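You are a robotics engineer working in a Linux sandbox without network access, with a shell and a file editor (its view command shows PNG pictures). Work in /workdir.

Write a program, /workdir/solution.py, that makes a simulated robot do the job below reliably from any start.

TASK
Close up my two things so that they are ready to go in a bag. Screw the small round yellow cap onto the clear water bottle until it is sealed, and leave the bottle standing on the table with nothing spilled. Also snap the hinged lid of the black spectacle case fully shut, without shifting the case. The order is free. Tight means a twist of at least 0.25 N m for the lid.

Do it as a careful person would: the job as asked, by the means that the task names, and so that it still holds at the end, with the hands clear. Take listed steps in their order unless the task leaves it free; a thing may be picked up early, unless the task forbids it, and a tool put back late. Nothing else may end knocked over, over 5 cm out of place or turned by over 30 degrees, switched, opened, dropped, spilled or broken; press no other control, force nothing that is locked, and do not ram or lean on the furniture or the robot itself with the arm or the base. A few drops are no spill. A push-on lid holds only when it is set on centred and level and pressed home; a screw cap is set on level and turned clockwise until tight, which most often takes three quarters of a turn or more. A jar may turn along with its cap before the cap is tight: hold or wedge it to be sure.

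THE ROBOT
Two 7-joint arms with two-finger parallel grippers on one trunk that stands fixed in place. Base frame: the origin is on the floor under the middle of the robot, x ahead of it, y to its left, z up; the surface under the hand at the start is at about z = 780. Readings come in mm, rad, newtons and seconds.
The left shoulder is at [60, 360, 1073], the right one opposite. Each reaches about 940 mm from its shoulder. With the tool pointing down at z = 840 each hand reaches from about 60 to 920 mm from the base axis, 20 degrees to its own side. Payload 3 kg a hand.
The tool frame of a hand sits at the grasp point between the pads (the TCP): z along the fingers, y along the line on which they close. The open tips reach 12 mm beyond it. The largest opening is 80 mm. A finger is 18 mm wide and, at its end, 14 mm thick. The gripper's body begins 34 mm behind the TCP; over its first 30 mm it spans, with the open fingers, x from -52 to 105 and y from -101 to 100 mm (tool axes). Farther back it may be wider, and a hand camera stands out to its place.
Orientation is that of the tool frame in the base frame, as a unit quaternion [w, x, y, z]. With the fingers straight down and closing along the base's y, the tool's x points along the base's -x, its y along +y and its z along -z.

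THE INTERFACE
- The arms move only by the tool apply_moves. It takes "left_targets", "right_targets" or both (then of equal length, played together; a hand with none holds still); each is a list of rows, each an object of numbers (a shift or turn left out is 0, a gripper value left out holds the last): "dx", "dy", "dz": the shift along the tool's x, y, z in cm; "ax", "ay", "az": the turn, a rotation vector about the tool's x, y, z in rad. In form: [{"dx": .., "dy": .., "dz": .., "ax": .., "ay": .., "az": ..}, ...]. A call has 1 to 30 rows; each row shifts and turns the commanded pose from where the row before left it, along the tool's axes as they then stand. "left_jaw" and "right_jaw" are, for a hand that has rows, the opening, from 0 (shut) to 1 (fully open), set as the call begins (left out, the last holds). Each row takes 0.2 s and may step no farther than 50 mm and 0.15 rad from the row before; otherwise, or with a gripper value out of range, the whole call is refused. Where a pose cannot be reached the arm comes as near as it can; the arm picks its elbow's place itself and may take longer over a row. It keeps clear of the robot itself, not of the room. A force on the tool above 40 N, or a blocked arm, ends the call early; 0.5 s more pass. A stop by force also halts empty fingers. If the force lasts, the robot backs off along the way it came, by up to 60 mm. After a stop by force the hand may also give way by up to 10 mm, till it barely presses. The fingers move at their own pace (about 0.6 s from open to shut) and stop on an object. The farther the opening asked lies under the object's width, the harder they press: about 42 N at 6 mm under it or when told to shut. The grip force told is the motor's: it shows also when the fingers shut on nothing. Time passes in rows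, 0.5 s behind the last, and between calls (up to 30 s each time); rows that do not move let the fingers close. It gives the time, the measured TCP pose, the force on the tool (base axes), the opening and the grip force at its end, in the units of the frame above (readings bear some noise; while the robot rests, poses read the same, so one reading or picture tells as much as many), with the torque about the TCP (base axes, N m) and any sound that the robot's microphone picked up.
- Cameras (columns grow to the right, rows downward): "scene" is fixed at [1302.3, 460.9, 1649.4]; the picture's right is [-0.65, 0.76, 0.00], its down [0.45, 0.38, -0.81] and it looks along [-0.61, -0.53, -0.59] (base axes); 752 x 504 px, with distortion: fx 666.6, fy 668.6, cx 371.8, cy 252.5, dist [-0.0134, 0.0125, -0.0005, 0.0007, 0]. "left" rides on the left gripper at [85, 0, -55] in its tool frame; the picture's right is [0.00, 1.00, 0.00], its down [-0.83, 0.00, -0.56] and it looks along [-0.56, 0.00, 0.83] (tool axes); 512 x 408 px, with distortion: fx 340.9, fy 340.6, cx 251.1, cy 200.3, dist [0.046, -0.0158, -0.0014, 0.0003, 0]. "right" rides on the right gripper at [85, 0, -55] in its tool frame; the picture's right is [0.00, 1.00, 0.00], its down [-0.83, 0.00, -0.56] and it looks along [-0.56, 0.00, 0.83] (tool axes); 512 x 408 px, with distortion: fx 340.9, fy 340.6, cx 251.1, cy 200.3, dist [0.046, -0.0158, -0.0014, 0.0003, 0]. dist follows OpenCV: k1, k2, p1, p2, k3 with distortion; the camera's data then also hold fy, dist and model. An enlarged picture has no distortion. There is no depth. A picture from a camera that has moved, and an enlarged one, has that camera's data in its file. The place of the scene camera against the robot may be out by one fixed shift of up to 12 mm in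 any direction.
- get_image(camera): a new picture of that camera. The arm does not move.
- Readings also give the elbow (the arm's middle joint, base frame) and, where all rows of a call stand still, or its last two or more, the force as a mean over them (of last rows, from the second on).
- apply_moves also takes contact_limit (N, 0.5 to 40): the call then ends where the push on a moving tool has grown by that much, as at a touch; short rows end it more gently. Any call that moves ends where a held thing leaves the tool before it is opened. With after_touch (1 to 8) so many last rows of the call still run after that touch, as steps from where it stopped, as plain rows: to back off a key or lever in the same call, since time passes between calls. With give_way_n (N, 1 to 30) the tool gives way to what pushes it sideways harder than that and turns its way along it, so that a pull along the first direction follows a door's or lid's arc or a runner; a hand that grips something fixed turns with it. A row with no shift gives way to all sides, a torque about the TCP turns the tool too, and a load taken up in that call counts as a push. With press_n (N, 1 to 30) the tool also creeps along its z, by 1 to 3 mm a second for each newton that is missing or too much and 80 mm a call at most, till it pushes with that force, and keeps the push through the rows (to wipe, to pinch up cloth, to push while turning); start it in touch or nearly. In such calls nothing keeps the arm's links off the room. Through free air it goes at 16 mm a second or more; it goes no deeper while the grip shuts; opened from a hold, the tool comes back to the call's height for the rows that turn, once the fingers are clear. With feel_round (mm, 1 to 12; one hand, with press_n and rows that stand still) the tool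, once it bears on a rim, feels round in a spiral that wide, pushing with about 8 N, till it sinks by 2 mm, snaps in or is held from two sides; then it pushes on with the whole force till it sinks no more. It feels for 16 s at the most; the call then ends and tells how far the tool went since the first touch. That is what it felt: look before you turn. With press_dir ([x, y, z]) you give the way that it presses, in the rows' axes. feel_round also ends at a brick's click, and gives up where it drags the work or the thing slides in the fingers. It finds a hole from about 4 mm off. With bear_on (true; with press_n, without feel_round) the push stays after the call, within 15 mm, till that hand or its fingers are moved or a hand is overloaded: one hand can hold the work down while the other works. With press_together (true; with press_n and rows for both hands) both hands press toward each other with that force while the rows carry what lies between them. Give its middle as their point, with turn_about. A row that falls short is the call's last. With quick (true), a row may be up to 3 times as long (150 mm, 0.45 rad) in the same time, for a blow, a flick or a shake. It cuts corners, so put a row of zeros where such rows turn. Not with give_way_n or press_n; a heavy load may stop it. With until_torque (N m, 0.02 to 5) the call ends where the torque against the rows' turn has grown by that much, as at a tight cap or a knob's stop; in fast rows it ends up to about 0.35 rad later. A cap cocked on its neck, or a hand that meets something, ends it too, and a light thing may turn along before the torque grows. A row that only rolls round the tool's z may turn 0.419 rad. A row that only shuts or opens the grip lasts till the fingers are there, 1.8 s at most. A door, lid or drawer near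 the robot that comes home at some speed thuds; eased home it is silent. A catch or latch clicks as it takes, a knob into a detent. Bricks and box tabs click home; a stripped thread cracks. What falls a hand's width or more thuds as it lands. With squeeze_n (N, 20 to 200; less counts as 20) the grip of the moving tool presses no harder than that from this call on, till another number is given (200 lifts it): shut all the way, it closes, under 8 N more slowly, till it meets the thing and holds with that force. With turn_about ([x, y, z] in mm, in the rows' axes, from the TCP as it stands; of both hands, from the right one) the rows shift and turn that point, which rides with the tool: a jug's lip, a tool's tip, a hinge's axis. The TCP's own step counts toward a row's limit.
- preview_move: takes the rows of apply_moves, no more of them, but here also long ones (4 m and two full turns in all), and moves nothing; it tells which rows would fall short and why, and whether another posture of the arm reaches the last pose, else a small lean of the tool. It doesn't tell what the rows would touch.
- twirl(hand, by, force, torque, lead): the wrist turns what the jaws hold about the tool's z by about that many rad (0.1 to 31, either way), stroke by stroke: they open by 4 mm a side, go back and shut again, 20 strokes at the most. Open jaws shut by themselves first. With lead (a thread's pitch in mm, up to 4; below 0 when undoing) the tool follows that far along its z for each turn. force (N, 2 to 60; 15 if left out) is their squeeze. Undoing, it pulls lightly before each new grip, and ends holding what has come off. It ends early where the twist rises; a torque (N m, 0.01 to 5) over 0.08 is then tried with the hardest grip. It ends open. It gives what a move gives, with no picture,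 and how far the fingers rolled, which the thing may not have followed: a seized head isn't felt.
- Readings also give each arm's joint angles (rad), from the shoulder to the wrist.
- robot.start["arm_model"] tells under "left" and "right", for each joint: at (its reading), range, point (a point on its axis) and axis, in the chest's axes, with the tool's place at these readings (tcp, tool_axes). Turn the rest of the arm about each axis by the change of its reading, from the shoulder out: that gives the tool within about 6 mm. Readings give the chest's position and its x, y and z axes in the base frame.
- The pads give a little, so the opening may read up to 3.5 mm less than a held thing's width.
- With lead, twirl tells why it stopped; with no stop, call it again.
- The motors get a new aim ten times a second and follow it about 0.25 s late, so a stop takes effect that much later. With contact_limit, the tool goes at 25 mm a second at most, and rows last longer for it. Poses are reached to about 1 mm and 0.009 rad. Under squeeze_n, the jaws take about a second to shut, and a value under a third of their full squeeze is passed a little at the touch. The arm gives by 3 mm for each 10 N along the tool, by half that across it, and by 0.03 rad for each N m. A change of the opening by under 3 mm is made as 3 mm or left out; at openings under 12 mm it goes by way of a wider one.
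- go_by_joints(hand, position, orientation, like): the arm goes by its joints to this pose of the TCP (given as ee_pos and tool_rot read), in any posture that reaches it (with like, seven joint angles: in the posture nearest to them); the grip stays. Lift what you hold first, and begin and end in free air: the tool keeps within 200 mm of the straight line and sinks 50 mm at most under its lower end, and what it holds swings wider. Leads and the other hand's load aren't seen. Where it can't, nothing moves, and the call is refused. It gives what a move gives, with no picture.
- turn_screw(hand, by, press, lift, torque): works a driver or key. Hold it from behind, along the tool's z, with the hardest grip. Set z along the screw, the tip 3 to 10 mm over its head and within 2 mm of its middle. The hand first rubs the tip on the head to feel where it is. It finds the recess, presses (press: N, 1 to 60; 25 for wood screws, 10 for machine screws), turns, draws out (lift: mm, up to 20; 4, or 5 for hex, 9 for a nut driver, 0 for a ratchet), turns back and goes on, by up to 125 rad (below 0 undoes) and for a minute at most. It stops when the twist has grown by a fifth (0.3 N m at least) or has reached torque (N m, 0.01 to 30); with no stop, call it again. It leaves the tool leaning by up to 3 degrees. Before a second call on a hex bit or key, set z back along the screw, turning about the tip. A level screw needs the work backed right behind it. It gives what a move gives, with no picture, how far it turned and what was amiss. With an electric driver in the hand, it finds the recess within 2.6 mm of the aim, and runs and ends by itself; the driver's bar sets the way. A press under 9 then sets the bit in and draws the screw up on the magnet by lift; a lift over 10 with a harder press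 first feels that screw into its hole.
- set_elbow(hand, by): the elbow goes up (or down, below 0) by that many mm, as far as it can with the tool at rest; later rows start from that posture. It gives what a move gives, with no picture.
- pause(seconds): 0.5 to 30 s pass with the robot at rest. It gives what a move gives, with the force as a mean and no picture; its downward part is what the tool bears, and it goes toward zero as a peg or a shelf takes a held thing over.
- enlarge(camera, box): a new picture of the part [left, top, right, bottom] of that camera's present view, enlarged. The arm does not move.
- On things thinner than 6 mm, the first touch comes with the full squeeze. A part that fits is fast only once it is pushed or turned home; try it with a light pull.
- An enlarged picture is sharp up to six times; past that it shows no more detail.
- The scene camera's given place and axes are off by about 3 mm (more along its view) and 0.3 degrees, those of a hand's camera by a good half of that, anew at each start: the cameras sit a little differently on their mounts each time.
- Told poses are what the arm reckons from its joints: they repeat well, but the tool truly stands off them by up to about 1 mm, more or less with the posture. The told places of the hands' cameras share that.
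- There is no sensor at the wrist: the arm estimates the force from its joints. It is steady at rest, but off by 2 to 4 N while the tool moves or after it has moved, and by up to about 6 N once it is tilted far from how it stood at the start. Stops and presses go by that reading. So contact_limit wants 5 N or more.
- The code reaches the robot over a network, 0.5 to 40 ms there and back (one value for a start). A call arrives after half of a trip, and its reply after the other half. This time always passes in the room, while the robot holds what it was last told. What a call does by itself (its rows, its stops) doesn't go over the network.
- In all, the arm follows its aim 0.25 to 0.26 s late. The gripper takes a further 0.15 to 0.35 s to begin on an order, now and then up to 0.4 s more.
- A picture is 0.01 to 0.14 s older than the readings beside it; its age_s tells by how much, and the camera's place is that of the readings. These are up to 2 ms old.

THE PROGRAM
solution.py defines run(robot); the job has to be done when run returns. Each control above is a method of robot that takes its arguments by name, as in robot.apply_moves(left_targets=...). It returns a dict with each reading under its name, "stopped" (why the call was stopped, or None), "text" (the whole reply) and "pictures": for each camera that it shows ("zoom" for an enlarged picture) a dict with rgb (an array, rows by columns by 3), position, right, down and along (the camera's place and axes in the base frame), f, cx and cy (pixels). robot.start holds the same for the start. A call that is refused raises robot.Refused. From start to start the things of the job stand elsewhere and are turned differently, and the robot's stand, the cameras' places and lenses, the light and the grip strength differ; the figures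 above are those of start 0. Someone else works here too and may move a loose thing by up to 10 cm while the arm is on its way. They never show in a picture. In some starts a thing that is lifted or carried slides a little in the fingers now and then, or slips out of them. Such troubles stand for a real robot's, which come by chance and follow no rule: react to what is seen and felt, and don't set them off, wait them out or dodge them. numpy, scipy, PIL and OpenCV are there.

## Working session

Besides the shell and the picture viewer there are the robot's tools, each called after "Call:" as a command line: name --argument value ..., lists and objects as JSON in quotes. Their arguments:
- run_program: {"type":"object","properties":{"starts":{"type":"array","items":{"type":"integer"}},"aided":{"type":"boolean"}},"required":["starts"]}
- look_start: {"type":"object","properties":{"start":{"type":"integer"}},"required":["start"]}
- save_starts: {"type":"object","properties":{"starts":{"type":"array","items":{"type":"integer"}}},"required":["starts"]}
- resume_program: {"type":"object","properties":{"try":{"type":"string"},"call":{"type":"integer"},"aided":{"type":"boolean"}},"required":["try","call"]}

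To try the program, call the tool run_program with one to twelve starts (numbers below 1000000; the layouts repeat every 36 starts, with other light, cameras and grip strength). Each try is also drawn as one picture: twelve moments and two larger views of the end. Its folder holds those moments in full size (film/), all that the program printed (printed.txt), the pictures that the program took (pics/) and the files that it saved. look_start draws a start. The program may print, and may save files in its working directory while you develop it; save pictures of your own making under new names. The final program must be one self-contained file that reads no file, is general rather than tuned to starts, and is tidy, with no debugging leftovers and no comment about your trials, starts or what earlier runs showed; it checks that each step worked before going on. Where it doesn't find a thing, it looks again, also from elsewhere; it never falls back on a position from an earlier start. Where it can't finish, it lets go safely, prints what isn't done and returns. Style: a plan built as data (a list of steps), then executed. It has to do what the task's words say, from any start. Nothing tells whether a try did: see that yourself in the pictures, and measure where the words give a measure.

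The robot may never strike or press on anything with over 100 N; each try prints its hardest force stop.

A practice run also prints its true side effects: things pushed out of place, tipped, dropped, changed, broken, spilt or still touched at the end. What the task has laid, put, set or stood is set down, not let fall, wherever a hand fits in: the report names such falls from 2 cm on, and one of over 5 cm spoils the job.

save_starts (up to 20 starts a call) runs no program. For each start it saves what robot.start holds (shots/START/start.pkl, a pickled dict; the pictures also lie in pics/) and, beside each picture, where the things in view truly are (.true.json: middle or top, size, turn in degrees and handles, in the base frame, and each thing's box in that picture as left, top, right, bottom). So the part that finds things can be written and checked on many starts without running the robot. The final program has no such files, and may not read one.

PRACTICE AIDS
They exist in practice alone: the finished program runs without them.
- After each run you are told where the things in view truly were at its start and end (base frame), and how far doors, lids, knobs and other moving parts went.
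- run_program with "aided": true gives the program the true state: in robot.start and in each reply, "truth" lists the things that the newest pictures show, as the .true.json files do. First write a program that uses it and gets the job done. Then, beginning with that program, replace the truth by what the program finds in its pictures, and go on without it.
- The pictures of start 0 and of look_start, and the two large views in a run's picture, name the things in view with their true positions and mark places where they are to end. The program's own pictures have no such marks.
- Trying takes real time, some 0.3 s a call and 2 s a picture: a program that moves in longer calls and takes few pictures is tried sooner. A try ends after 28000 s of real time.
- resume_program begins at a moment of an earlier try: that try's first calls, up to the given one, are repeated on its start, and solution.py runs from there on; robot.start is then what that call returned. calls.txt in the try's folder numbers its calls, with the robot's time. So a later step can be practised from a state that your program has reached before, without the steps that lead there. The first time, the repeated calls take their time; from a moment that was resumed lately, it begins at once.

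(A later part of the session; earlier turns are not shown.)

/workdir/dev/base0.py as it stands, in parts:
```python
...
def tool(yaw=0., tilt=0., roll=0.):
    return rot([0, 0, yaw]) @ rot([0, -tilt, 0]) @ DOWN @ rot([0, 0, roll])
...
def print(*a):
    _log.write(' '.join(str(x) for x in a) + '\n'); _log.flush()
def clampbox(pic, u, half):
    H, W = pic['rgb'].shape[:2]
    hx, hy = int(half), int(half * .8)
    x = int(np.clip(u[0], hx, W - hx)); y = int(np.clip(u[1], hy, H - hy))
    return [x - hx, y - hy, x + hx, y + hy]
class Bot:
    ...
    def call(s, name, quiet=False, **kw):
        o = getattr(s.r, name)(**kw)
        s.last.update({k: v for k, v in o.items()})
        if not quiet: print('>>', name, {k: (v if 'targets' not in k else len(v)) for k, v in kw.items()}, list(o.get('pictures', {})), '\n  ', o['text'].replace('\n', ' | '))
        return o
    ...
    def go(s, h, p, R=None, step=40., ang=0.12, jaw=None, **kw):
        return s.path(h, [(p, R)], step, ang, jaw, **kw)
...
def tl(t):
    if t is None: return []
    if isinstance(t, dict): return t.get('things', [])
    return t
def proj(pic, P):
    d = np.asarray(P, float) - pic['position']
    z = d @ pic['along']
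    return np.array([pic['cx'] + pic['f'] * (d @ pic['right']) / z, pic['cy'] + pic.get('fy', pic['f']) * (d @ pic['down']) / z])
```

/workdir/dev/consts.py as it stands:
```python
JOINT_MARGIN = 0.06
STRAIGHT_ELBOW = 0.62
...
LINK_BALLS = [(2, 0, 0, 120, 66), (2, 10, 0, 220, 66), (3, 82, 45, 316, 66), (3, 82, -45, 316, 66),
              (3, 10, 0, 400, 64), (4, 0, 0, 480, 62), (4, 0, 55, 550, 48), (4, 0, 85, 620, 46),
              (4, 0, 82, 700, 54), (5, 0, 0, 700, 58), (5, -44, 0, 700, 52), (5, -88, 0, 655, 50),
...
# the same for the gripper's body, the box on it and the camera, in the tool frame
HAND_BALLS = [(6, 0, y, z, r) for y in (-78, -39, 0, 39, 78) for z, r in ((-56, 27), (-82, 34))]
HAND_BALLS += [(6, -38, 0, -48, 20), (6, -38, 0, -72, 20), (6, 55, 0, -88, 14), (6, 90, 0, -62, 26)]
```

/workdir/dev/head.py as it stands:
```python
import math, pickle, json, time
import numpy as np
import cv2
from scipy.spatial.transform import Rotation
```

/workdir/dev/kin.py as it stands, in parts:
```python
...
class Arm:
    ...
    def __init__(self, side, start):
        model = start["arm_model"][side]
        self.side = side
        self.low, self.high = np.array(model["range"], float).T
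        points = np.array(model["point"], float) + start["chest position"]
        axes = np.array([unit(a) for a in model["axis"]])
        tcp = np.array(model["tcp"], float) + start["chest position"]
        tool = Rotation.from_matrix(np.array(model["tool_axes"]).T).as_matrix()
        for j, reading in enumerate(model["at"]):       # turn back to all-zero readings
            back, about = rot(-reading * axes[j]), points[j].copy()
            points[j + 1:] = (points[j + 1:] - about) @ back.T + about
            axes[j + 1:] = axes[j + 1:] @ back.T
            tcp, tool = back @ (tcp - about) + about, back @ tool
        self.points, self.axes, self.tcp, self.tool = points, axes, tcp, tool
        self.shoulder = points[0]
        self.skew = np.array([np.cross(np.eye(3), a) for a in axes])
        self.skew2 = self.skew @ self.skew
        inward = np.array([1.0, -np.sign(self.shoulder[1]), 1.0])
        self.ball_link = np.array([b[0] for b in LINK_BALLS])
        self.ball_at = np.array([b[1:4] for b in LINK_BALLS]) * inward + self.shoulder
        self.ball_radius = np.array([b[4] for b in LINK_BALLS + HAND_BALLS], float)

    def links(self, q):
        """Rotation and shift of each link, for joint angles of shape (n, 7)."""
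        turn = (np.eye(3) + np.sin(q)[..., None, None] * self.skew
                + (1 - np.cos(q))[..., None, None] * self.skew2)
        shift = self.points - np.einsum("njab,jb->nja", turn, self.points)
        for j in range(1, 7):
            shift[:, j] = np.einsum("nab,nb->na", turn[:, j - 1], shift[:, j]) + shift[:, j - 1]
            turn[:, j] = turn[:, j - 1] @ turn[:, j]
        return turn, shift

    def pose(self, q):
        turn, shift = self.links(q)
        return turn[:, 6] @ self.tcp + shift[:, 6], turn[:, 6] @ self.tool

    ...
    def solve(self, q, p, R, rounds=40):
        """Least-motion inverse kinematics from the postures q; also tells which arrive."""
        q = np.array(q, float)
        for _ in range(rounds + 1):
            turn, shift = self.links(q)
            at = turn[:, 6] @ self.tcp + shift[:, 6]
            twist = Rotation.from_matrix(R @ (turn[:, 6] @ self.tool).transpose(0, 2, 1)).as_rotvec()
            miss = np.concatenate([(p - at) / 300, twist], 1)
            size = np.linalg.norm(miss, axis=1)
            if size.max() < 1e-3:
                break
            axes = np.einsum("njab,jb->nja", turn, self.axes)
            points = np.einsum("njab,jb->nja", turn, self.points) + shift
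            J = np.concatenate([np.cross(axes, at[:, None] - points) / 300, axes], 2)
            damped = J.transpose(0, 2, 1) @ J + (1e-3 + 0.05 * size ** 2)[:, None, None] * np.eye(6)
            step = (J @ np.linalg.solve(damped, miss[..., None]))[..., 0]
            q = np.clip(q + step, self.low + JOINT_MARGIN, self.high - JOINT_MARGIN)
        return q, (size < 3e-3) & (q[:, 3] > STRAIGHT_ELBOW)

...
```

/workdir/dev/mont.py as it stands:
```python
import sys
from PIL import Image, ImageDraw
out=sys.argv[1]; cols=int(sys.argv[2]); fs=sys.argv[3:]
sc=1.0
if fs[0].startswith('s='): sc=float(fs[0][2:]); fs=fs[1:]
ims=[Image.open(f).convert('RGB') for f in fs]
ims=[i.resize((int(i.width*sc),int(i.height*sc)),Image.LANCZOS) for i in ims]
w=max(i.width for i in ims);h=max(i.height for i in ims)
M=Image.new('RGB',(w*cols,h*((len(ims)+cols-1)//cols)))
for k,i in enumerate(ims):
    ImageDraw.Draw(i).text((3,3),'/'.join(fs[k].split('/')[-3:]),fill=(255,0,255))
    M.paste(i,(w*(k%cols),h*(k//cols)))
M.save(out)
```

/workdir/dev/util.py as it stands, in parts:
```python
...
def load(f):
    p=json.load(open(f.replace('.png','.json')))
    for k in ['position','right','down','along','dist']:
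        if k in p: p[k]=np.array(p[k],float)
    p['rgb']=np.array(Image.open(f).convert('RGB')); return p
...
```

```bash
cd /workdir; d=runs/012_start16/pics; python dev/mont.py m0.png 4 s=0.8 $d/005_right.png $d/006_zoom.png $d/010_zoom.png $d/017_left.png $d/020_left.png $d/025_right.png $d/026_zoom.png $d/028_zoom.png $d/033_zoom.png $d/035_zoom.png $d/045_zoom.png $d/047_zoom.png; grep -A1 ">> twirl" runs/012_start16/log.txt | sed 's/left_[a-z_ ]*: [^|]*| //g' | cut -c1-700
```

```text
>> twirl {'hand': 'right', 'by': 3.0, 'force': 20, 'torque': 0.45, 'lead': 3} [] 
   time_s: 47.2 | right_ee_pos: [620.8, 82.8, 999.2] | right_tool_rot: [-0.002, 0.058, 0.998, 0.001] | right_ft_force: [0.0, -1.5, -0.4] | right_mean force: [0.3, -1.38, -0.99] | right_torque: [0.09, -0.07, -0.06] | right_width: 48.0 | right_grip_force: 0.1 | right_joint angles: [0.623, 0.586, 0.058, 1.414, -0.031, 1.143, 0.799] | right_elbow: [254.9, -214.0, 1290.9] | chest position: [-0.0, -0.0, 1073.1] | chest axes: [[1.0, 0.0, 0.0], [0.0, 1.0, 0.0], [0.0, 0.0, 1.0]] | fingers rolled: 3.002 | strokes: 3
--
>> twirl {'hand': 'right', 'by': 3.0, 'force': 20, 'torque': 0.45, 'lead': 3} [] 
   time_s: 72.6 | right_ee_pos: [621.5, 82.9, 997.5] | right_tool_rot: [0.001, -0.42, 0.907, 0.006] | right_ft_force: [0.7, 0.4, -0.4] | right_mean force: [0.95, 0.89, -0.52] | right_torque: [0.02, 0.16, -0.16] | right_width: 47.7 | right_grip_force: 0.1 | right_joint angles: [0.492, 0.597, 0.229, 1.419, -0.129, 1.138, -0.131] | right_elbow: [265.9, -228.0, 1289.1] | chest position: [-0.0, -0.0, 1073.1] | chest axes: [[1.0, 0.0, 0.0], [0.0, 1.0, 0.0], [0.0, 0.0, 1.0]] | fingers rolled: 1.588 | strokes: 3 | stopped: the twist at the wrist rose to the torque asked for
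--
>> twirl {'hand': 'right', 'by': 3.0, 'force': 20, 'torque': 0.45, 'lead': 3} [] 
   time_s: 86.1 | right_ee_pos: [621.7, 83.4, 997.5] | right_tool_rot: [0.004, -0.336, 0.942, 0.005] | right_ft_force: [-0.1, 0.4, -0.5] | right_mean force: [0.31, 0.71, -0.51] | right_torque: [-0.02, -0.02, -0.02] | right_width: 47.1 | right_grip_force: 0.0 | right_joint angles: [0.515, 0.592, 0.199, 1.424, -0.115, 1.127, 0.044] | right_elbow: [264.0, -226.0, 1290.0] | chest position: [-0.0, -0.0, 1073.1] | chest axes: [[1.0, 0.0, 0.0], [0.0, 1.0, 0.0], [0.0, 0.0, 1.0]] | fingers rolled: 0.017 | strokes: 2 | stopped: the twist at the wrist rose to the torque asked for
```

View /workdir/m0.png

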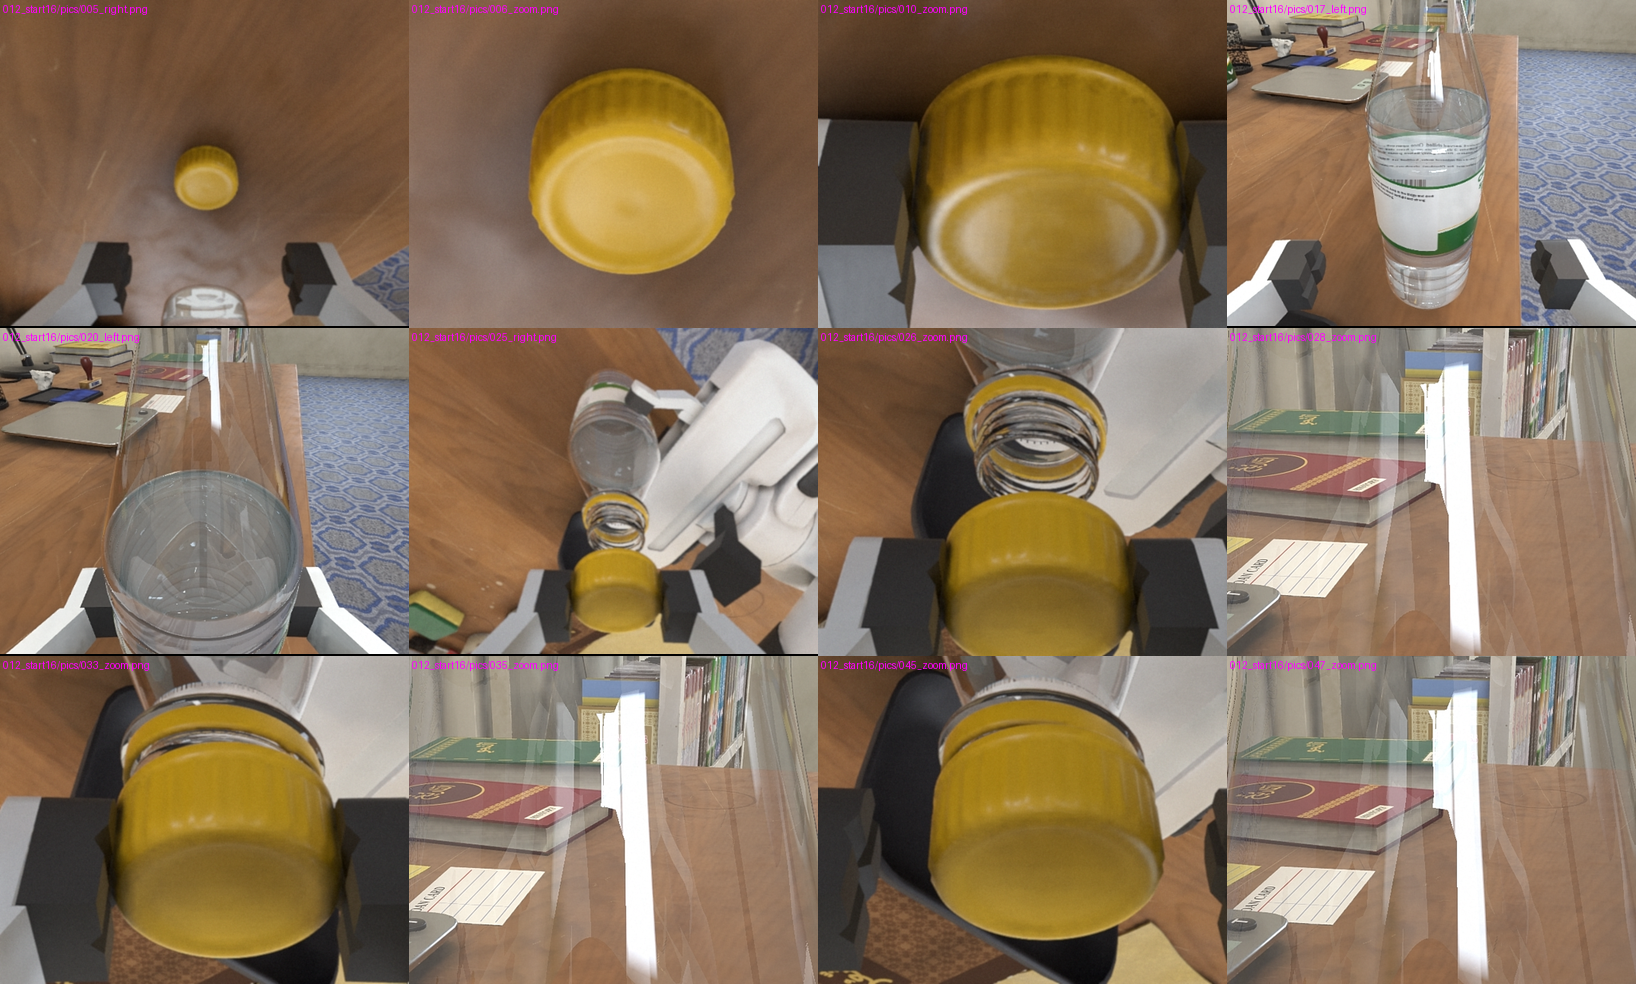

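```bash
cd /workdir; sed -n 20,32p runs/012_start16/calls.txt; cd dev; cat > e8.py <<'E'
def run(robot):
    b = Bot(robot)
    B = np.array([621., 82, 0]); Y = 0.8
    def tr(tag, cam='right', P=None, half=45):
        o = b.call('get_image', quiet=True, camera=cam); pic = o['pictures'][cam]
        if P is not None: b.call('enlarge', quiet=True, camera=cam, box=clampbox(pic, proj(pic, P), half))
        TT = {t['name']: t for t in tl(o.get('truth'))}
        print('##', tag, {k[:3]: (v['centre'], v.get('yaw'), v.get('tilt')) for k, v in TT.items() if k in ('lid', 'water bottle')}, 'w', b.last['left_width'], b.last['right_width'], 'F', b.last['right_ft_force'], 'T', b.last['right_torque'], 'tcp', b.pose('right')[0])
    def note(o): print('##   ', [l for l in o['text'].split('\n') if not l.startswith(('left_', 'right_', 'chest', 'right joints'))])
    for off, feel in [((1.5, 0), 0), ((0, 2.5), 0), ((-3.5, 0), 0), ((0, -3.5), 4), ((3, 3), 5)]:
        P = B + [*off, 0]
        b.go('right', P + [0, 0, 1020], tool(Y), step=10)
        b.go('right', P + [0, 0, 1011], tool(Y), step=5)
        tr(f'over {off}')
        note(b.call('apply_moves', right_targets=[{}] * 10, press_n=8, **({'feel_round': feel} if feel else {})))
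        tr(f'pressed {off} {feel}', 'right', B + [0, 0, 990], 100)
        b.go('right', b.pose('right')[0] + [0, 0, 20], None, step=10)
    b.go('right', B + [0, 0, 1011], tool(Y), step=5)
    note(b.call('apply_moves', right_targets=[{}] * 10, press_n=8, feel_round=4))
    tr('pressed')
    for tq in (0.3, 0.5, 0.7, 1.0, 1.5):
        note(b.call('twirl', hand='right', by=8.0, force=20, torque=tq, lead=3))
        tr(f'twirled {tq}', 'right', [B[0], B[1], 990], 100)
E
cat head.py base0.py consts.py kin.py e8.py > ../solution.py
```

```text
20 26.5 s apply_moves
21 26.5 s get_image
22 26.5 s enlarge
23 26.6 s get_image
24 26.6 s enlarge
25 26.7 s get_image
26 27.8 s apply_moves
27 30.3 s apply_moves
28 30.4 s get_image
29 30.4 s enlarge
30 30.5 s get_image
31 30.5 s enlarge
32 47.2 s twirl
```

Call:
resume_program --try "runs/012_start16" --call 20 --aided true

```text
start 16: the program ran to its end; ended at 227 s after 53 calls; force stops 0; side effects: water is still touched; picture: runs/013_start16/film.png
truly, at the start (base frame, mm): water bottle middle [621.0, 82.0, 886.0], turned -86.0 degrees; spectacle case lid middle [765.0, 223.0, 848.0], turned to 100.0 degrees (shut 0.0, open 100.0); lid middle [690.0, -27.0, 786.0], turned -90.0 degrees
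truly, at the end (base frame, mm): water bottle middle [621.0, 83.0, 887.0], turned -90.0 degrees; spectacle case lid middle [765.0, 223.0, 848.0], turned to 100.0 degrees (shut 0.0, open 100.0); lid middle [622.0, 84.0, 990.0], turned -73.0 degrees; spectacle case middle [690.0, 223.0, 790.0], turned -90.0 degrees; middle table drawer middle [748.0, -125.0, 657.0], slid to 0.0 (shut 0.0, open 330.0); poetry book cover middle [930.0, 316.0, 811.0], turned to -0.0 degrees (shut 0.0, open 180.0); book middle [930.0, 312.0, 795.0], turned -90.0 degrees; left table drawer middle [748.0, 395.0, 657.0], slid to 0.0 (shut 0.0, open 330.0)
truly, parts that move: spectacle case lid turns from 0 (shut) to 100 (open) degrees: 100 at the start, 100 to 100 on the way, 100 at the end; middle table drawer slides from 0 (shut) to 330 (open) mm: 0 at the start, 0 to 0 on the way, 0 at the end; kitchen scale tare button slides from 0 (shut) to 2 (open) mm: -0 at the start, -0 to -0 on the way, -0 at the end; poetry book cover turns from 0 (shut) to 180 (open) degrees: -0 at the start, -0 to -0 on the way, -0 at the end; left table drawer slides from 0 (shut) to 330 (open) mm: 0 at the start, 0 to 0 on the way, 0 at the end
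```

```bash
cd /workdir; d=$(ls -d runs/* | tail -1); echo $d; grep "##" $d/log.txt | cut -c1-330
```

```text
runs/013_start16
## over (1.5, 0) {'wat': ([621.0, 82.0, 887.0], -86.0, 0), 'lid': ([624.0, 82.0, 1004.0], -162.0, 0)} w 53.5 30.6 F [-0.1, -0.6, -0.9] T [0.17, -0.01, 0.02] tcp [ 623.5   82.4 1010.8]
##    ['time_s: 30.7']
## pressed (1.5, 0) 0 {'wat': ([621.0, 82.0, 887.0], -86.0, 0), 'lid': ([624.0, 82.0, 999.0], -162.0, 0)} w 53.5 30.6 F [1.3, 1.2, 6.6] T [0.08, 0.17, 0.07] tcp [ 623.1   82.1 1006.6]
## over (0, 2.5) {'wat': ([621.0, 82.0, 887.0], -86.0, 0), 'lid': ([621.0, 85.0, 1004.0], -162.0, 0)} w 53.5 30.6 F [-0.1, -0.2, -0.5] T [-0.07, 0.06, -0.07] tcp [ 620.4   84.7 1010.7]
##    ['time_s: 36.0']
## pressed (0, 2.5) 0 {'wat': ([621.0, 82.0, 887.0], -86.0, 0), 'lid': ([621.0, 85.0, 999.0], -162.0, 0)} w 53.5 30.6 F [-1.0, -0.7, 8.3] T [-0.24, 0.1, 0.05] tcp [ 620.5   85.1 1006.7]
## over (-3.5, 0) {'wat': ([621.0, 82.0, 887.0], -86.0, 0), 'lid': ([618.0, 83.0, 1004.0], -162.0, 1)} w 53.5 30.6 F [-0.4, -0.4, -0.3] T [0.1, 0.04, -0.02] tcp [ 617.5   82.5 1011. ]
##    ['time_s: 41.3']
## pressed (-3.5, 0) 0 {'wat': ([621.0, 82.0, 887.0], -86.0, 0), 'lid': ([618.0, 83.0, 999.0], -162.0, 0)} w 53.5 30.6 F [-0.9, -0.3, 8.2] T [0.0, -0.02, 0.04] tcp [ 617.7   82.8 1006.7]
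## over (0, -3.5) {'wat': ([621.0, 82.0, 887.0], -86.0, 0), 'lid': ([622.0, 78.0, 1004.0], -162.0, 0)} w 53.5 30.6 F [-0.4, -0.6, -0.7] T [0.0, -0.01, -0.03] tcp [ 621.3   78.2 1011.4]
##    ['time_s: 51.9', 'the right tool went since the first touch: [0.0, 2.9, -6.3]', 'stopped in row 10 (right hand): it sank and bears again, or is held from two sides; the commanded pose is now the measured one']
## pressed (0, -3.5) 4 {'wat': ([621.0, 82.0, 887.0], -87.0, 0), 'lid': ([622.0, 82.0, 993.0], -162.0, 1)} w 53.5 30.6 F [0.1, 0.6, 0.4] T [0.04, 0.03, -0.04] tcp [ 621.5   81.4 1000.2]
## over (3, 3) {'wat': ([621.0, 82.0, 887.0], -87.0, 0), 'lid': ([624.0, 85.0, 1004.0], -163.0, 0)} w 52.8 30.6 F [0.5, 1.2, 0.8] T [-0.06, 0.16, -0.05] tcp [ 624.1   84.9 1011.9]
##    ['time_s: 71.0', 'the right tool went since the first touch: [-2.6, -4.8, -6.5]', 'stopped in row 10 (right hand): it sank and bears again, or is held from two sides; the commanded pose is now the measured one']
## pressed (3, 3) 5 {'wat': ([622.0, 82.0, 887.0], -90.0, 1), 'lid': ([622.0, 81.0, 993.0], -162.0, 1)} w 51.9 30.6 F [-0.2, 0.5, -0.3] T [0.09, 0.06, -0.09] tcp [ 621.6   80.4 1000.1]
##    ['time_s: 78.3', 'the right tool went since the first touch: [-1.8, -0.6, -6.6]', 'stopped in row 10 (right hand): it sank and bears again, or is held from two sides; the commanded pose is now the measured one']
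## pressed {'wat': ([622.0, 83.0, 887.0], -90.0, 0), 'lid': ([619.0, 82.0, 993.0], -162.0, 0)} w 51.9 30.6 F [-0.6, -0.4, 1.3] T [0.01, -0.12, -0.08] tcp [ 618.8   81.7 1000.1]
##    ['time_s: 105.5', 'fingers rolled: 4.224', 'strokes: 4', 'stopped: the twist at the wrist rose to the torque asked for']
## twirled 0.3 {'wat': ([622.0, 83.0, 887.0], -90.0, 0), 'lid': ([621.0, 82.0, 990.0], -63.0, 0)} w 51.9 47.7 F [-0.7, 0.7, -0.5] T [-0.01, -0.09, -0.07] tcp [620.7  81.8 997.6]
##    ['time_s: 119.6', 'fingers rolled: 0.297', 'strokes: 2', 'stopped: the twist at the wrist rose to the torque asked for']
## twirled 0.5 {'wat': ([622.0, 83.0, 887.0], -90.0, 0), 'lid': ([622.0, 82.0, 990.0], -73.0, 0)} w 51.9 48.0 F [-0.3, -0.5, 0.2] T [0.14, -0.06, -0.01] tcp [620.4  82.1 997.4]
##    ['time_s: 165.9', 'fingers rolled: 7.994', 'strokes: 4']
## twirled 0.7 {'wat': ([622.0, 83.0, 887.0], -90.0, 0), 'lid': ([622.0, 82.0, 990.0], -73.0, 0)} w 51.9 47.7 F [-0.1, 0.8, 0.1] T [-0.14, 0.01, -0.15] tcp [621.6  82.7 997. ]
##    ['time_s: 195.5', 'fingers rolled: 2.67', 'strokes: 4', 'stopped: it turns too hard, or the strokes slip, at about 0.94 N m']
## twirled 1.0 {'wat': ([622.0, 83.0, 887.0], -90.0, 0), 'lid': ([621.0, 84.0, 990.0], -73.0, 0)} w 51.9 47.7 F [-0.2, 0.0, -0.4] T [-0.03, 0.07, -0.18] tcp [621.5  85.2 997.3]
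##    ['time_s: 227.2', 'fingers rolled: 7.994', 'strokes: 4']
## twirled 1.5 {'wat': ([621.0, 83.0, 887.0], -90.0, 0), 'lid': ([622.0, 84.0, 990.0], -73.0, 0)} w 51.9 48.2 F [-0.4, 1.2, -1.4] T [-0.16, 0.02, 0.07] tcp [619.4  83.2 997.3]
```

```bash
cd /workdir
cat dev/e5.py; cat dev/brief.sh
```

```text
def run(robot):
    b = Bot(robot)
    T = {t['name']: t for t in tl(robot.start['truth'])}
    piv = np.array(T['spectacle case lid']['pivot'])
    def tr(tag, zoom=False):
        o = b.call('get_image', quiet=True, camera='scene'); pic = o['pictures']['scene']
        if zoom: b.call('enlarge', quiet=True, camera='scene', box=clampbox(pic, proj(pic, piv + [-30, 0, 50]), 70))
        TT = {t['name']: t for t in tl(o.get('truth'))}
        l = TT['spectacle case lid']; c = TT.get('spectacle case', {})
        print('##', tag, 'lid', l['now'], 'dpiv', np.array(l['pivot']) - piv, 'tilt', c.get('tilt'), 'w', b.last['left_width'], 'gf', b.last['left_grip_force'], 'F', b.last['left_ft_force'], 'tcp', b.pose('left')[0] - piv)
        return l['now']
    def lid(th, n, r):
        a = math.radians(th)
        return piv + np.array([-r * math.cos(a) + n * math.sin(a), 0, r * math.sin(a) + n * math.cos(a)])
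    d = math.radians(35); w = 17
    R = tool(0, d - math.radians(10), math.pi / 2)
    n, r = np.array([17.5, 63]) + w / 2 * np.array([math.cos(d), math.sin(d)]) + 12 * np.array([-math.sin(d), math.cos(d)])
    g = lid(100, n, r)
    b.go('left', [g[0] - 80, g[1], 1100], R)
    b.go('left', g - 70 * R[:, 2], R, jaw=0.45)
    b.go('left', g, R, step=10); b.go('left', g, R)
    tr('in')
    b.jaw('left', 20 / 80); tr('jaw')
    R = rot([0, -math.radians(4), 0]) @ R
    b.go('left', g, R, ang=0.03); tr('take up')
    for k in range(1, 7):
        Q = rot([0, -math.radians(5 * k), 0])
        b.go('left', piv + Q @ (g - piv), Q @ R, step=5, ang=0.03)
        tr('rot %d' % (5 * k), k % 6 == 0)
    b.jaw('left', 0.45); tr('open')
    p, R = b.pose('left')
    b.go('left', p - 70 * R[:, 2], R, step=10)
    th0 = tr('out')
    prof = [(0, 101), (14, 95), (19, 89), (21, 78)]
    def top(th):
        return lid(th, 14, 93) * [1, 1, 0] + [0, 0, max(lid(th, *q)[2] for q in prof) + 12]
    R = tool(0, 0, math.pi / 2)
    b.go('left', top(th0) + [0, 0, 50], R, jaw=0)
    b.go('left', top(th0) + [0, 0, 4], R)
    for t0 in range(int(th0), 9, -8):
        b.path('left', [(top(t), R) for t in range(t0, t0 - 9, -2)])
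        tr('down %d' % (t0 - 8), t0 == int(th0) or t0 == int(th0) - 32)
    for k in range(8):
        o = b.go('left', b.pose('left')[0] - [0, 0, 2.5], R, step=3)
        if tr('press') < 0.5 or o['stopped']: break
    b.go('left', top(8) + [0, 0, 60])
    tr('end', True)
#!/bin/bash
# brief.sh run hand
grep -v "^>>" $1/log.txt | sed -E "s/\| *(left|right)_(joint angles|elbow)[^|]*//g; s/\| chest.*//" | if [ "$2" = left ]; then sed -E 's/\| right_[^|]*//g'; elif [ "$2" = right ]; then sed -E 's/\| left_[^|]*//g'; else cat; fi | sed -E 's/(left|right)_//g; s/\| (left|right) joints allow[^|]*//g'
```

```bash
mkdir -p /workdir/src; cd /workdir/src
cat > a_head.py <<'E'
"""Screw the yellow cap onto the water bottle and snap the spectacle case shut.

Lengths are in mm and angles in rad, in the base frame unless said otherwise.
A pose is a pair (position, rotation matrix) of a hand's tool frame.
"""
import math
from collections import namedtuple

import cv2
import numpy as np
from scipy.optimize import minimize
from scipy.sparse import csr_matrix
from scipy.sparse.csgraph import dijkstra
from scipy.spatial.transform import Rotation

DEG = math.pi / 180
UP = np.array([0.0, 0.0, 1.0])

# ---------------------------------------------------------------- sizes of the things

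TABLE = 780.0
CAP_RADIUS, CAP_HEIGHT = 16.0, 13.0
BOTTLE_RADIUS = 32.0
RING_RADIUS, RING_FOOT, RING_TOP = 15.8, TABLE + 197.2, TABLE + 202.3
LABEL_FOOT, LABEL_TOP = TABLE + 58, TABLE + 113
MOUTH = TABLE + 213.0                       # top of the bottle's neck
CAP_SEATED, CAP_TIGHT = MOUTH - 6.4, MOUTH - 9.3      # height of the cap's lower edge
CASE_LENGTH, CASE_WIDTH, CASE_HALF_HEIGHT = 165.0, 100.0, 21.0
HINGE_BACK = 51.0                           # from the middle of the case to its hinge
# the lid's outside as (distance from the hinge, height over the lid's rim)
LID_PROFILE = np.array([(101, 0), (95, 14), (89, 19), (78, 21), (55, 21.5)], float)
LID_PINCH, LID_PINCH_SLOPE = (78.0, 19.5), 9 * DEG    # where the lid's wall is pinched

# ---------------------------------------------------------------- sizes of the robot

FINGERTIP, FINGER_HALF_WIDTH, FULL_OPENING = 12.0, 9.0, 80.0
JOINT_MARGIN = 0.08
STRAIGHT_ELBOW = 0.84
# (link, x, y, z, radius): from the shoulder with all joints at zero, y towards the other arm
LINK_BALLS = [(2, 0, 0, 120, 66), (2, 10, 0, 220, 66), (3, 82, 45, 316, 66), (3, 82, -45, 316, 66),
              (3, 10, 0, 400, 64), (4, 0, 0, 480, 62), (4, 0, 55, 550, 48), (4, 0, 85, 620, 46),
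              (4, 0, 82, 700, 54), (5, 0, 0, 700, 58), (5, -44, 0, 700, 52), (5, -88, 0, 655, 50),
              (5, -88, 0, 700, 50), (5, -88, 0, 745, 48), (6, -88, 0, 785, 48), (6, -122, -48, 785, 36)]
# (x, y, z, radius) in the tool frame: the gripper's body, the box on it, the camera
HAND_BALLS = [(0, y, z, r) for y in (-78, -39, 0, 39, 78) for z, r in ((-56, 27), (-82, 34))]
HAND_BALLS += [(-38, 0, -48, 20), (-38, 0, -72, 20), (55, 0, -88, 14), (90, 0, -62, 26)]

TRAVEL_HEIGHT = MOUTH + 75                  # from here up the hand clears all the things


class Setback(Exception):
    """A step did not go as it should."""


E
cat > b_geom.py <<'E'
# ---------------------------------------------------------------- geometry

def unit(v):
    return np.asarray(v, float) / np.linalg.norm(v)


def rot(vector):
    return Rotation.from_rotvec(vector).as_matrix()


def rotvec(matrix):
    return Rotation.from_matrix(matrix).as_rotvec()


def point(xy, z):
    return np.array([xy[0], xy[1], z], float)


def apart(a, b):
    """Distance between two places, seen from above."""
    return math.hypot(a[0] - b[0], a[1] - b[1])


def bearing(origin, target):
    return math.atan2(target[1] - origin[1], target[0] - origin[0])


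def tool(yaw=0.0, tilt=0.0, roll=0.0):
    """Fingers down, then raised by tilt towards the bearing yaw, then rolled about themselves."""
    return rot([0, 0, yaw]) @ rot([0, -tilt, 0]) @ np.diag([-1.0, 1.0, -1.0]) @ rot([0, 0, roll])


def backed(pose, by):
    """The pose drawn back along its fingers."""
    return pose[0] - by * pose[1][:, 2], pose[1]


def raised(pose, height=TRAVEL_HEIGHT):
    return point(pose[0], max(height, pose[0][2])), pose[1]


def between(a, b, step, turn):
    """Poses after a up to b, at most step and turn apart."""
    twist = rotvec(a[1].T @ b[1])
    count = max(1, math.ceil(np.linalg.norm(b[0] - a[0]) / step), math.ceil(np.linalg.norm(twist) / turn))
    return [(a[0] + (b[0] - a[0]) * k / count, a[1] @ rot(twist * k / count)) for k in range(1, count + 1)]


# A box with rounded edges; a ball and a post are special cases of it.
Shape = namedtuple("Shape", "centre axes half radius")


def ball(centre, radius):
    return Shape(centre, np.eye(3), np.zeros(3), radius)


def post(xy, foot, top, radius):
    return Shape(point(xy, (foot + top) / 2), np.eye(3), np.array([0, 0, (top - foot) / 2]), radius)


def distance_to(shapes, points):
    """Distance of each point from the nearest shape."""
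    nearest = np.full(points.shape[:-1], 1e3)
    for shape in shapes:
        beyond = np.maximum(np.abs((points - shape.centre) @ shape.axes) - shape.half, 0)
        nearest = np.minimum(nearest, np.linalg.norm(beyond, axis=-1) - shape.radius)
    return nearest


def bottle_shapes(xy):
    return [post(xy, TABLE, TABLE + 130, BOTTLE_RADIUS), post(xy, TABLE, TABLE + 165, 25),
            post(xy, TABLE, MOUTH - 10, 17)]


class Case(namedtuple("Case", "x y yaw angle")):
    """Middle of the case, bearing from there to its hinge, and how far the lid stands open."""

    @property
    def axes(self):
        """Columns: towards the hinge, along the hinge, up."""
        return rot([0, 0, self.yaw])

    @property
    def hinge(self):
        return point(self, TABLE + CASE_HALF_HEIGHT) + HINGE_BACK * self.axes[:, 0]

    def lid_axes(self, angle=None):
        return self.axes @ rot([0, self.angle if angle is None else angle, 0])

    def on_lid(self, out, over, along=0.0, angle=None):
        return self.hinge + self.lid_axes(angle) @ [-out, along, over]

    def shapes(self):
        half = np.array([CASE_WIDTH, CASE_LENGTH, CASE_HALF_HEIGHT]) / 2 - 8
        return [Shape(point(self, TABLE + CASE_HALF_HEIGHT / 2), self.axes, half, 8),
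                Shape(self.on_lid(HINGE_BACK, CASE_HALF_HEIGHT / 2), self.lid_axes(), half, 8)]


E
cat > c_kin.py <<'E'
# ---------------------------------------------------------------- kinematics

class Arm:
    """Kinematics of one arm, and a set of balls that encloses it."""

    def __init__(self, side, start):
        model = start["arm_model"][side]
        self.low, self.high = np.array(model["range"], float).T
        points = np.array(model["point"], float) + start["chest position"]
        axes = np.array([unit(a) for a in model["axis"]])
        tcp = np.array(model["tcp"], float) + start["chest position"]
        frame = Rotation.from_matrix(np.array(model["tool_axes"]).T).as_matrix()
        for j, reading in enumerate(model["at"]):       # turn back to all-zero readings
            back, about = rot(-reading * axes[j]), points[j].copy()
            points[j + 1:] = (points[j + 1:] - about) @ back.T + about
            axes[j + 1:] = axes[j + 1:] @ back.T
            tcp, frame = back @ (tcp - about) + about, back @ frame
        self.points, self.axes, self.tcp, self.frame = points, axes, tcp, frame
        self.shoulder = points[0]
        self.skew = np.array([np.cross(np.eye(3), a) for a in axes])
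        self.skew2 = self.skew @ self.skew
        links, hand = np.array(LINK_BALLS, float), np.array(HAND_BALLS, float)
        inward = np.array([1.0, -np.sign(self.shoulder[1]), 1.0])
        self.ball_link = [b[0] for b in LINK_BALLS] + [6] * len(hand)
        self.ball_at = np.vstack([links[:, 1:4] * inward + self.shoulder, hand[:, :3] @ frame.T + tcp])
        self.ball_radius = np.concatenate([links[:, 4], hand[:, 3]])

    def links(self, q):
        """Rotation and shift of each link, for joint angles of shape (n, 7)."""
        turn = np.eye(3) + np.sin(q)[..., None, None] * self.skew + (1 - np.cos(q))[..., None, None] * self.skew2
        shift = self.points - (turn @ self.points[..., None])[..., 0]
        for j in range(1, 7):
            shift[:, j] = (turn[:, j - 1] @ shift[:, j, :, None])[..., 0] + shift[:, j - 1]
            turn[:, j] = turn[:, j - 1] @ turn[:, j]
        return turn, shift

    def balls(self, q):
        turn, shift = self.links(q)
        return (turn[:, self.ball_link] @ self.ball_at[..., None])[..., 0] + shift[:, self.ball_link]

    def shapes(self, q):
        return [ball(*b) for b in zip(self.balls(q[None])[0], self.ball_radius)]

    def clearance(self, q, shapes):
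        """How far the arm keeps from the shapes and the table, for each posture."""
        centres = self.balls(q)
        gaps = np.minimum(distance_to(shapes, centres), centres[..., 2] - TABLE)
        return (gaps - self.ball_radius).min(axis=1)

    def solve(self, q, p, R, rounds):
        """Least-motion inverse kinematics from the postures q; also tells which arrive."""
        q = np.array(q, float)
        p, R = np.broadcast_to(p, (len(q), 3)), np.broadcast_to(R, (len(q), 3, 3))
        busy = np.arange(len(q))
        for _ in range(rounds):
            turn, shift = self.links(q[busy])
            at = turn[:, 6] @ self.tcp + shift[:, 6]
            twist = rotvec(R[busy] @ (turn[:, 6] @ self.frame).transpose(0, 2, 1))
            miss = np.concatenate([(p[busy] - at) / 300, twist], 1)
            size = np.linalg.norm(miss, axis=1)
            axes = (turn @ self.axes[..., None])[..., 0]
            points = (turn @ self.points[..., None])[..., 0] + shift
            J = np.concatenate([np.cross(axes, at[:, None] - points) / 300, axes], 2)
            damped = J.transpose(0, 2, 1) @ J + (1e-3 + 0.05 * size ** 2)[:, None, None] * np.eye(6)
            step = (J @ np.linalg.solve(damped, miss[..., None]))[..., 0]
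            q[busy] = np.clip(q[busy] + step, self.low + JOINT_MARGIN / 2, self.high - JOINT_MARGIN / 2)
            busy = busy[size > 3e-3]
            if not len(busy):
                break
        good = (self.slack(q) > JOINT_MARGIN) & (q[:, 3] > STRAIGHT_ELBOW)
        good[busy] = False
        return q, good

    def slack(self, q):
        return np.minimum(q - self.low, self.high - q).min(axis=1)


# A way for one hand: its cost, its poses, and what the step wants to know about it.
Route = namedtuple("Route", "cost poses choice")
Planned = namedtuple("Planned", "route posture final_posture clearance")

# postures from which the search sets out: elbow up, in or out, with the wrist straight or turned over
UPRIGHT_SEEDS = [(0.3 - 0.7 * swing, 0.4, swing, 1.7, 0.0, 1.0, roll)
                 for swing in (-0.6, 0.0, 0.6) for roll in (-2.6, -0.8, 1.0)]
OVERTURNED_SEEDS = [(0.4 - 0.7 * swing, 0.5, swing, 2.0, wrist, 1.2, roll)
                    for swing in (-0.6, 0.0, 0.6) for wrist in (-2.1, 2.1) for roll in (-1.0, 0.3)]


def plan(arm, routes, shapes, seeds=UPRIGHT_SEEDS, now=None, least=6.0):
    """The best route and the posture to begin it in, or None. With now, the way there counts too."""
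    if not routes:
        return None
    ways = [r.poses[:1] + [m for a, b in zip(r.poses, r.poses[1:]) for m in between(a, b, 45, 0.4)] for r in routes]
    which = np.repeat(np.arange(len(routes)), len(seeds))
    q = first = np.tile(np.array(seeds, float), (len(routes), 1))
    gap, slack = np.full(len(q), 1e3), np.full(len(q), 1e3)
    for k in range(max(map(len, ways))):
        p, R = (np.array([way[min(k, len(way) - 1)][i] for way in ways])[which] for i in (0, 1))
        q, good = arm.solve(q, p, R, 12 if k else 40)
        first = first if k else q
        gap, slack = np.minimum(gap, arm.clearance(q, shapes)), np.minimum(slack, arm.slack(q))
        good &= gap > least
        if not good.any():
            return None
        which, q, first, gap, slack = (a[good] for a in (which, q, first, gap, slack))
    cost = (np.array([r.cost for r in routes])[which] + np.maximum(0, 40 - gap) / 12
            + 5 * np.maximum(0, 0.4 - slack) + 0.3 * np.abs(first[:, 2]))
    if now is not None:
        cost += 0.08 * np.abs(first - now).sum(axis=1)
    for i in np.argsort(cost)[:40]:
        if now is not None:
            on_the_way = arm.clearance(np.linspace(now, first[i], 16), shapes)
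            if on_the_way.min() < min(25.0, on_the_way[0] - 3, on_the_way[-1] - 3):
                continue
        return Planned(routes[which[i]], first[i], q[i], gap[i])
    return None


E
cat > e_motion.py <<'E'
# ---------------------------------------------------------------- the hands

class Hand:
    """One arm of the robot: its readings, the pose it was last told, and its moves."""

    def __init__(self, side, robot, readings):
        self.side, self.robot, self.readings = side, robot, readings
        self.arm = Arm(side, robot.start)
        self.aim = self.pose
        self.heard = ""

    def read(self, name):
        return np.array(self.readings[f"{self.side}_{name}"], float)

    @property
    def pose(self):
        return self.read("ee_pos"), Rotation.from_quat(np.roll(self.read("tool_rot"), -1)).as_matrix()

    @property
    def posture(self):
        return self.read("joint angles")

    @property
    def width(self):
        return float(self.read("width"))

    def call(self, name, **arguments):
        try:
            reply = getattr(self.robot, name)(**arguments)
        except self.robot.Refused as refusal:
            raise Setback(f"{name} was refused: {refusal}") from refusal
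        self.readings.update(reply)
        self.heard += "".join(line for line in reply["text"].splitlines() if "heard" in line)
        return reply

    def play(self, rows, **options):
        reply = self.call("apply_moves", **{f"{self.side}_targets": rows}, **options)
        if reply["stopped"] or "press_n" in options:
            self.aim = self.pose
        return reply["stopped"]

    def attempt(self, poses, step=35.0, turn=0.12, **options):
        """Goes through the poses in straight lines; returns why it was stopped, if it was."""
        way = [self.aim]
        for pose in poses:
            way += between(way[-1], pose, step, turn)
        for i in range(0, len(way) - 1, 30):
            part = way[i:i + 31]
            rows = [dict(zip(("dx", "dy", "dz", "ax", "ay", "az"),
                             map(float, [*(a[1].T @ (b[0] - a[0]) / 10), *rotvec(a[1].T @ b[1])])))
                    for a, b in zip(part, part[1:])]
            self.aim = part[-1]
            stopped = self.play(rows, **options)
            if stopped:
                return stopped
        return None

    def move(self, poses, **options):
        stopped = self.attempt(poses, **options)
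        if not stopped and np.linalg.norm(self.pose[0] - self.aim[0]) > 7:
            self.aim, stopped = self.pose, "it fell short"
        if stopped:
            raise Setback(f"the {self.side} hand was stopped: {stopped}")

    def open(self, width=FULL_OPENING):
        self.play([{}], **{f"{self.side}_jaw": width / FULL_OPENING})

    def grip(self, force):
        self.play([{}], **{f"{self.side}_jaw": 0.0}, squeeze_n=force)
        return self.width

    def swing(self, pose, posture):
        """Goes by the joints, through free air."""
        quaternion = np.roll(Rotation.from_matrix(pose[1]).as_quat(), 1)
        reply = self.call("go_by_joints", hand=self.side, position=pose[0].tolist(),
                          orientation=quaternion.tolist(), like=posture.tolist())
        self.aim = self.pose
        if reply["stopped"]:
            raise Setback(f"the {self.side} arm was stopped: {reply['stopped']}")


E
cat > /tmp/t.py <<'E'
import pickle,time
for f in ['a_head','b_geom','c_kin']: exec(open(f'/workdir/src/{f}.py').read())
s=pickle.load(open('/workdir/shots/23/start.pkl','rb'))
A=Arm('right',s)
cap=np.array([740,-231.]); t=time.time()
routes=[Route(0,[(point(cap,1068),tool(y*DEG)),(point(cap,794),tool(y*DEG))],y) for y in range(0,360,30)]
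r=plan(A,routes,bottle_shapes([631,-152]),now=np.array(s['right_joint angles'])); print(r and (r.route.choice,r.posture.round(2),r.clearance),time.time()-t)
E
python /tmp/t.py
```

```text
None 0.0219876766204834
```

```bash
cd /workdir; sed -n 14,50p dev/e4.py; for d in runs/006_start29 runs/007_start29; do echo $d; diff <(sed -n '/^def run/,$p' $d/solution.py) dev/e4.py >/dev/null && echo same_as_e4; grep "##" $d/log.txt | cut -c1-170 | head -16; done
```

```text
        return piv + np.array([-r * math.cos(a) + n * math.sin(a), 0, r * math.sin(a) + n * math.cos(a)])
    b.go('right', [piv[0], piv[1] - 400, 1000], tool(math.pi / 2, 0.2))
    b.go('right', [piv[0], piv[1] - 400, 890], tool(math.pi / 2, 0.75))
    d = math.radians(35); w = 17
    R = tool(0, d - math.radians(10), math.pi / 2)
    n, r = np.array([17.5, 63]) + w / 2 * np.array([math.cos(d), math.sin(d)]) + 12 * np.array([-math.sin(d), math.cos(d)])
    g = lid(100, n, r)
    b.go('left', [g[0] - 80, g[1], 1100], R)
    b.go('left', g - 70 * R[:, 2], R, jaw=0.45)
    b.go('left', g, R, step=10); b.go('left', g, R)
    tr('in')
    for ww in [26, 22.8, 19.6, 16.4]:
        b.jaw('left', ww / 80); tr('jaw')
    tr('', True)
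    for k in range(1, 7):
        Q = rot([0, -math.radians(5 * k), 0])
        b.go('left', piv + Q @ (g - piv), Q @ R, step=5, ang=0.03)
        tr('rot %d' % (5 * k), k % 3 == 0)
    b.jaw('left', 0.45); tr('open')
    p, R = b.pose('left')
    b.go('left', p - 70 * R[:, 2], R, step=10)
    th0 = tr('out')
    prof = [(0, 101), (14, 95), (19, 89), (21, 78)]
    def top(th):
        return lid(th, 14, 93) * [1, 1, 0] + [0, 0, max(lid(th, *q)[2] for q in prof) + 12]
    R = tool(0, 0, math.pi / 2)
    b.go('left', top(th0) + [0, 0, 50], R)
    b.go('left', top(th0) + [0, 0, 4], R)
    for t0 in range(int(th0), 9, -8):
        b.path('left', [(top(t), R) for t in range(t0, t0 - 9, -2)])
        tr('down %d' % (t0 - 8), t0 == int(th0) or t0 == int(th0) - 32)
    for k in range(8):
        o = b.go('left', b.pose('left')[0] - [0, 0, 2.5], R, step=3)
        if tr('press') < 0.5 or o['stopped']: break
    b.go('left', top(8) + [0, 0, 60])
    tr('end', True)
runs/006_start29
runs/007_start29
same_as_e4
## in lid 100.0 dpiv [0. 0. 0.] tilt 0 w 35.9 gf 0.0 F [-0.8, -1.4, 1.3] tcp [30.6 -0.1 73.6]
## jaw lid 100.0 dpiv [0. 0. 0.] tilt 0 w 26.0 gf 0.1 F [-0.3, -0.9, 2.2] tcp [30.3 -0.4 73.6]
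## jaw lid 100.0 dpiv [0. 0. 0.] tilt 0 w 22.9 gf 0.0 F [-0.3, -0.9, 2.2] tcp [30.3 -0.4 73.7]
## jaw lid 100.0 dpiv [0. 0. 0.] tilt 0 w 20.0 gf 0.0 F [-0.3, -0.9, 2.4] tcp [30.3 -0.4 73.7]
## jaw lid 92.6 dpiv [8. 0. 0.] tilt 0 w 13.3 gf 5.8 F [-2.3, -0.5, 4.2] tcp [29.5 -0.7 76. ]
##  lid 92.6 dpiv [8. 0. 0.] tilt 0 w 13.3 gf 5.8 F [-2.3, -0.5, 4.2] tcp [29.5 -0.7 76. ]
## rot 5 lid 92.5 dpiv [ 4. -1.  0.] tilt 0 w 16.9 gf 0.0 F [0.0, -0.7, 0.7] tcp [25.  -0.4 75.7]
## rot 10 lid 76.8 dpiv [16. -1.  0.] tilt 0 w 15.9 gf 0.1 F [-2.4, -0.7, 1.3] tcp [17.2  0.2 77.4]
## rot 15 lid 76.7 dpiv [12. -1.  0.] tilt 0 w 15.9 gf 0.1 F [-2.4, 0.0, 0.6] tcp [11.3  0.  78.4]
## rot 20 lid 76.5 dpiv [ 4. -2.  0.] tilt 0 w 15.9 gf 0.0 F [-1.3, -1.8, 0.6] tcp [ 2.9 -0.2 79.9]
## rot 25 lid 73.4 dpiv [ 4. -2.  1.] tilt 0 w 16.4 gf 1.1 F [-1.7, -0.9, 0.5] tcp [-1.7  0.1 80.1]
## rot 30 lid 68.2 dpiv [ 2. -2.  1.] tilt 0 w 16.4 gf 1.1 F [-1.3, -0.7, 0.1] tcp [-10.9   0.   78.7]
## open lid 68.1 dpiv [ 1. -2.  0.] tilt 0 w 36.4 gf 0.0 F [-1.4, -0.9, 0.1] tcp [-11.   -0.2  78.7]
## out lid 68.1 dpiv [ 1. -2.  0.] tilt 0 w 36.4 gf 0.0 F [-1.9, 0.4, -1.2] tcp [-68.8   0.4 118.8]
## down 60 lid 67.3 dpiv [-3. -2.  0.] tilt 0 w 36.4 gf 0.2 F [-0.2, -1.2, 2.7] tcp [-34.9  -0.9 101.6]
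## down 52 lid 64.2 dpiv [-12.  -2.   0.] tilt 0 w 36.4 gf 0.1 F [0.4, -0.1, 1.1] tcp [-46.1   0.7  95. ]
```

```bash
cd /workdir; for d in runs/005_start29 runs/006_start29; do echo $d; sed -n '/^def run/,$p' $d/solution.py | grep -n "R = tool\|g = lid\|jaw" | cut -c1-140; grep -h "##\|^[a-z].* lid " $d/log.txt $d/printed.txt 2>/dev/null | cut -c1-150 | head -14; done
```

```text
runs/005_start29
15:    R = tool(0, t0, math.pi / 2)
19:    b.go('left', g - 80 * R[:, 2], R, jaw=0.6)
23:    b.jaw('left', 0, squeeze_n=30)
29:    b.jaw('left', 0.6)
runs/006_start29
16:    b.go('left', [piv[0] - 40, piv[1] + 200, 1000], tool(0), jaw=0)
21:    R = tool(0, math.radians(20))
```

```bash
cd /workdir; sed -n '/^def run/,$p' runs/005_start29/solution.py | sed -n 3,34p | cut -c1-200; ls runs/005_start29; grep -v "time_s\|^>>" runs/005_start29/printed.txt | cut -c1-200 | head -24
```

```text
    T = {t['name']: t for t in tl(robot.start['truth'])}
    piv = np.array(T['spectacle case lid']['pivot'])
    def zoom(cam, P, half):
        pic = b.call('get_image', quiet=True, camera=cam)['pictures'][cam]
        u = proj(pic, P)
        o = b.call('enlarge', quiet=True, camera=cam, box=clampbox(pic, u, half))
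        TT = {t['name']: t for t in tl(o.get('truth'))}
        print('TRUTH', {k: (v['centre'], v.get('now'), v.get('yaw'), v.get('tilt')) for k, v in TT.items() if 'spec' in k})
    b.go('right', [piv[0], piv[1] - 400, 1000], tool(math.pi / 2, 0.2))
    b.go('right', [piv[0], piv[1] - 400, 890], tool(math.pi / 2, 0.75))
    zoom('right', piv + [-20, 0, 45], 65)
    t0 = math.radians(25)
    R = tool(0, t0, math.pi / 2)
    er = np.array([math.sin(math.radians(10)), 0, math.cos(math.radians(10))]); en = np.array([er[2], 0, -er[0]])
    g = piv + 78 * er + 22 * en
    b.go('left', [g[0] - 80, g[1], 1100], R)
    b.go('left', g - 80 * R[:, 2], R, jaw=0.6)
    zoom('right', piv + [-20, 0, 95], 85)
    b.go('left', g, R, step=10)
    zoom('right', piv + [-20, 0, 65], 75)
    b.jaw('left', 0, squeeze_n=30)
    zoom('right', piv + [-20, 0, 65], 75)
    for k in range(1, 5):
        Q = rot([0, -math.radians(8 * k), 0])
        b.go('left', piv + Q @ (g - piv), Q @ R, step=5, ang=0.04)
        zoom('right', piv + [-20, 0, 65], 75)
    b.jaw('left', 0.6)
    zoom('right', piv + [-20, 0, 65], 75)
    p, R = b.pose('left')
    b.go('left', p - 70 * R[:, 2], R, step=10)
    zoom('right', piv + [-20, 0, 65], 75)
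calls.txt
film
film.png
log.txt
pics
printed.txt
solution.py
```

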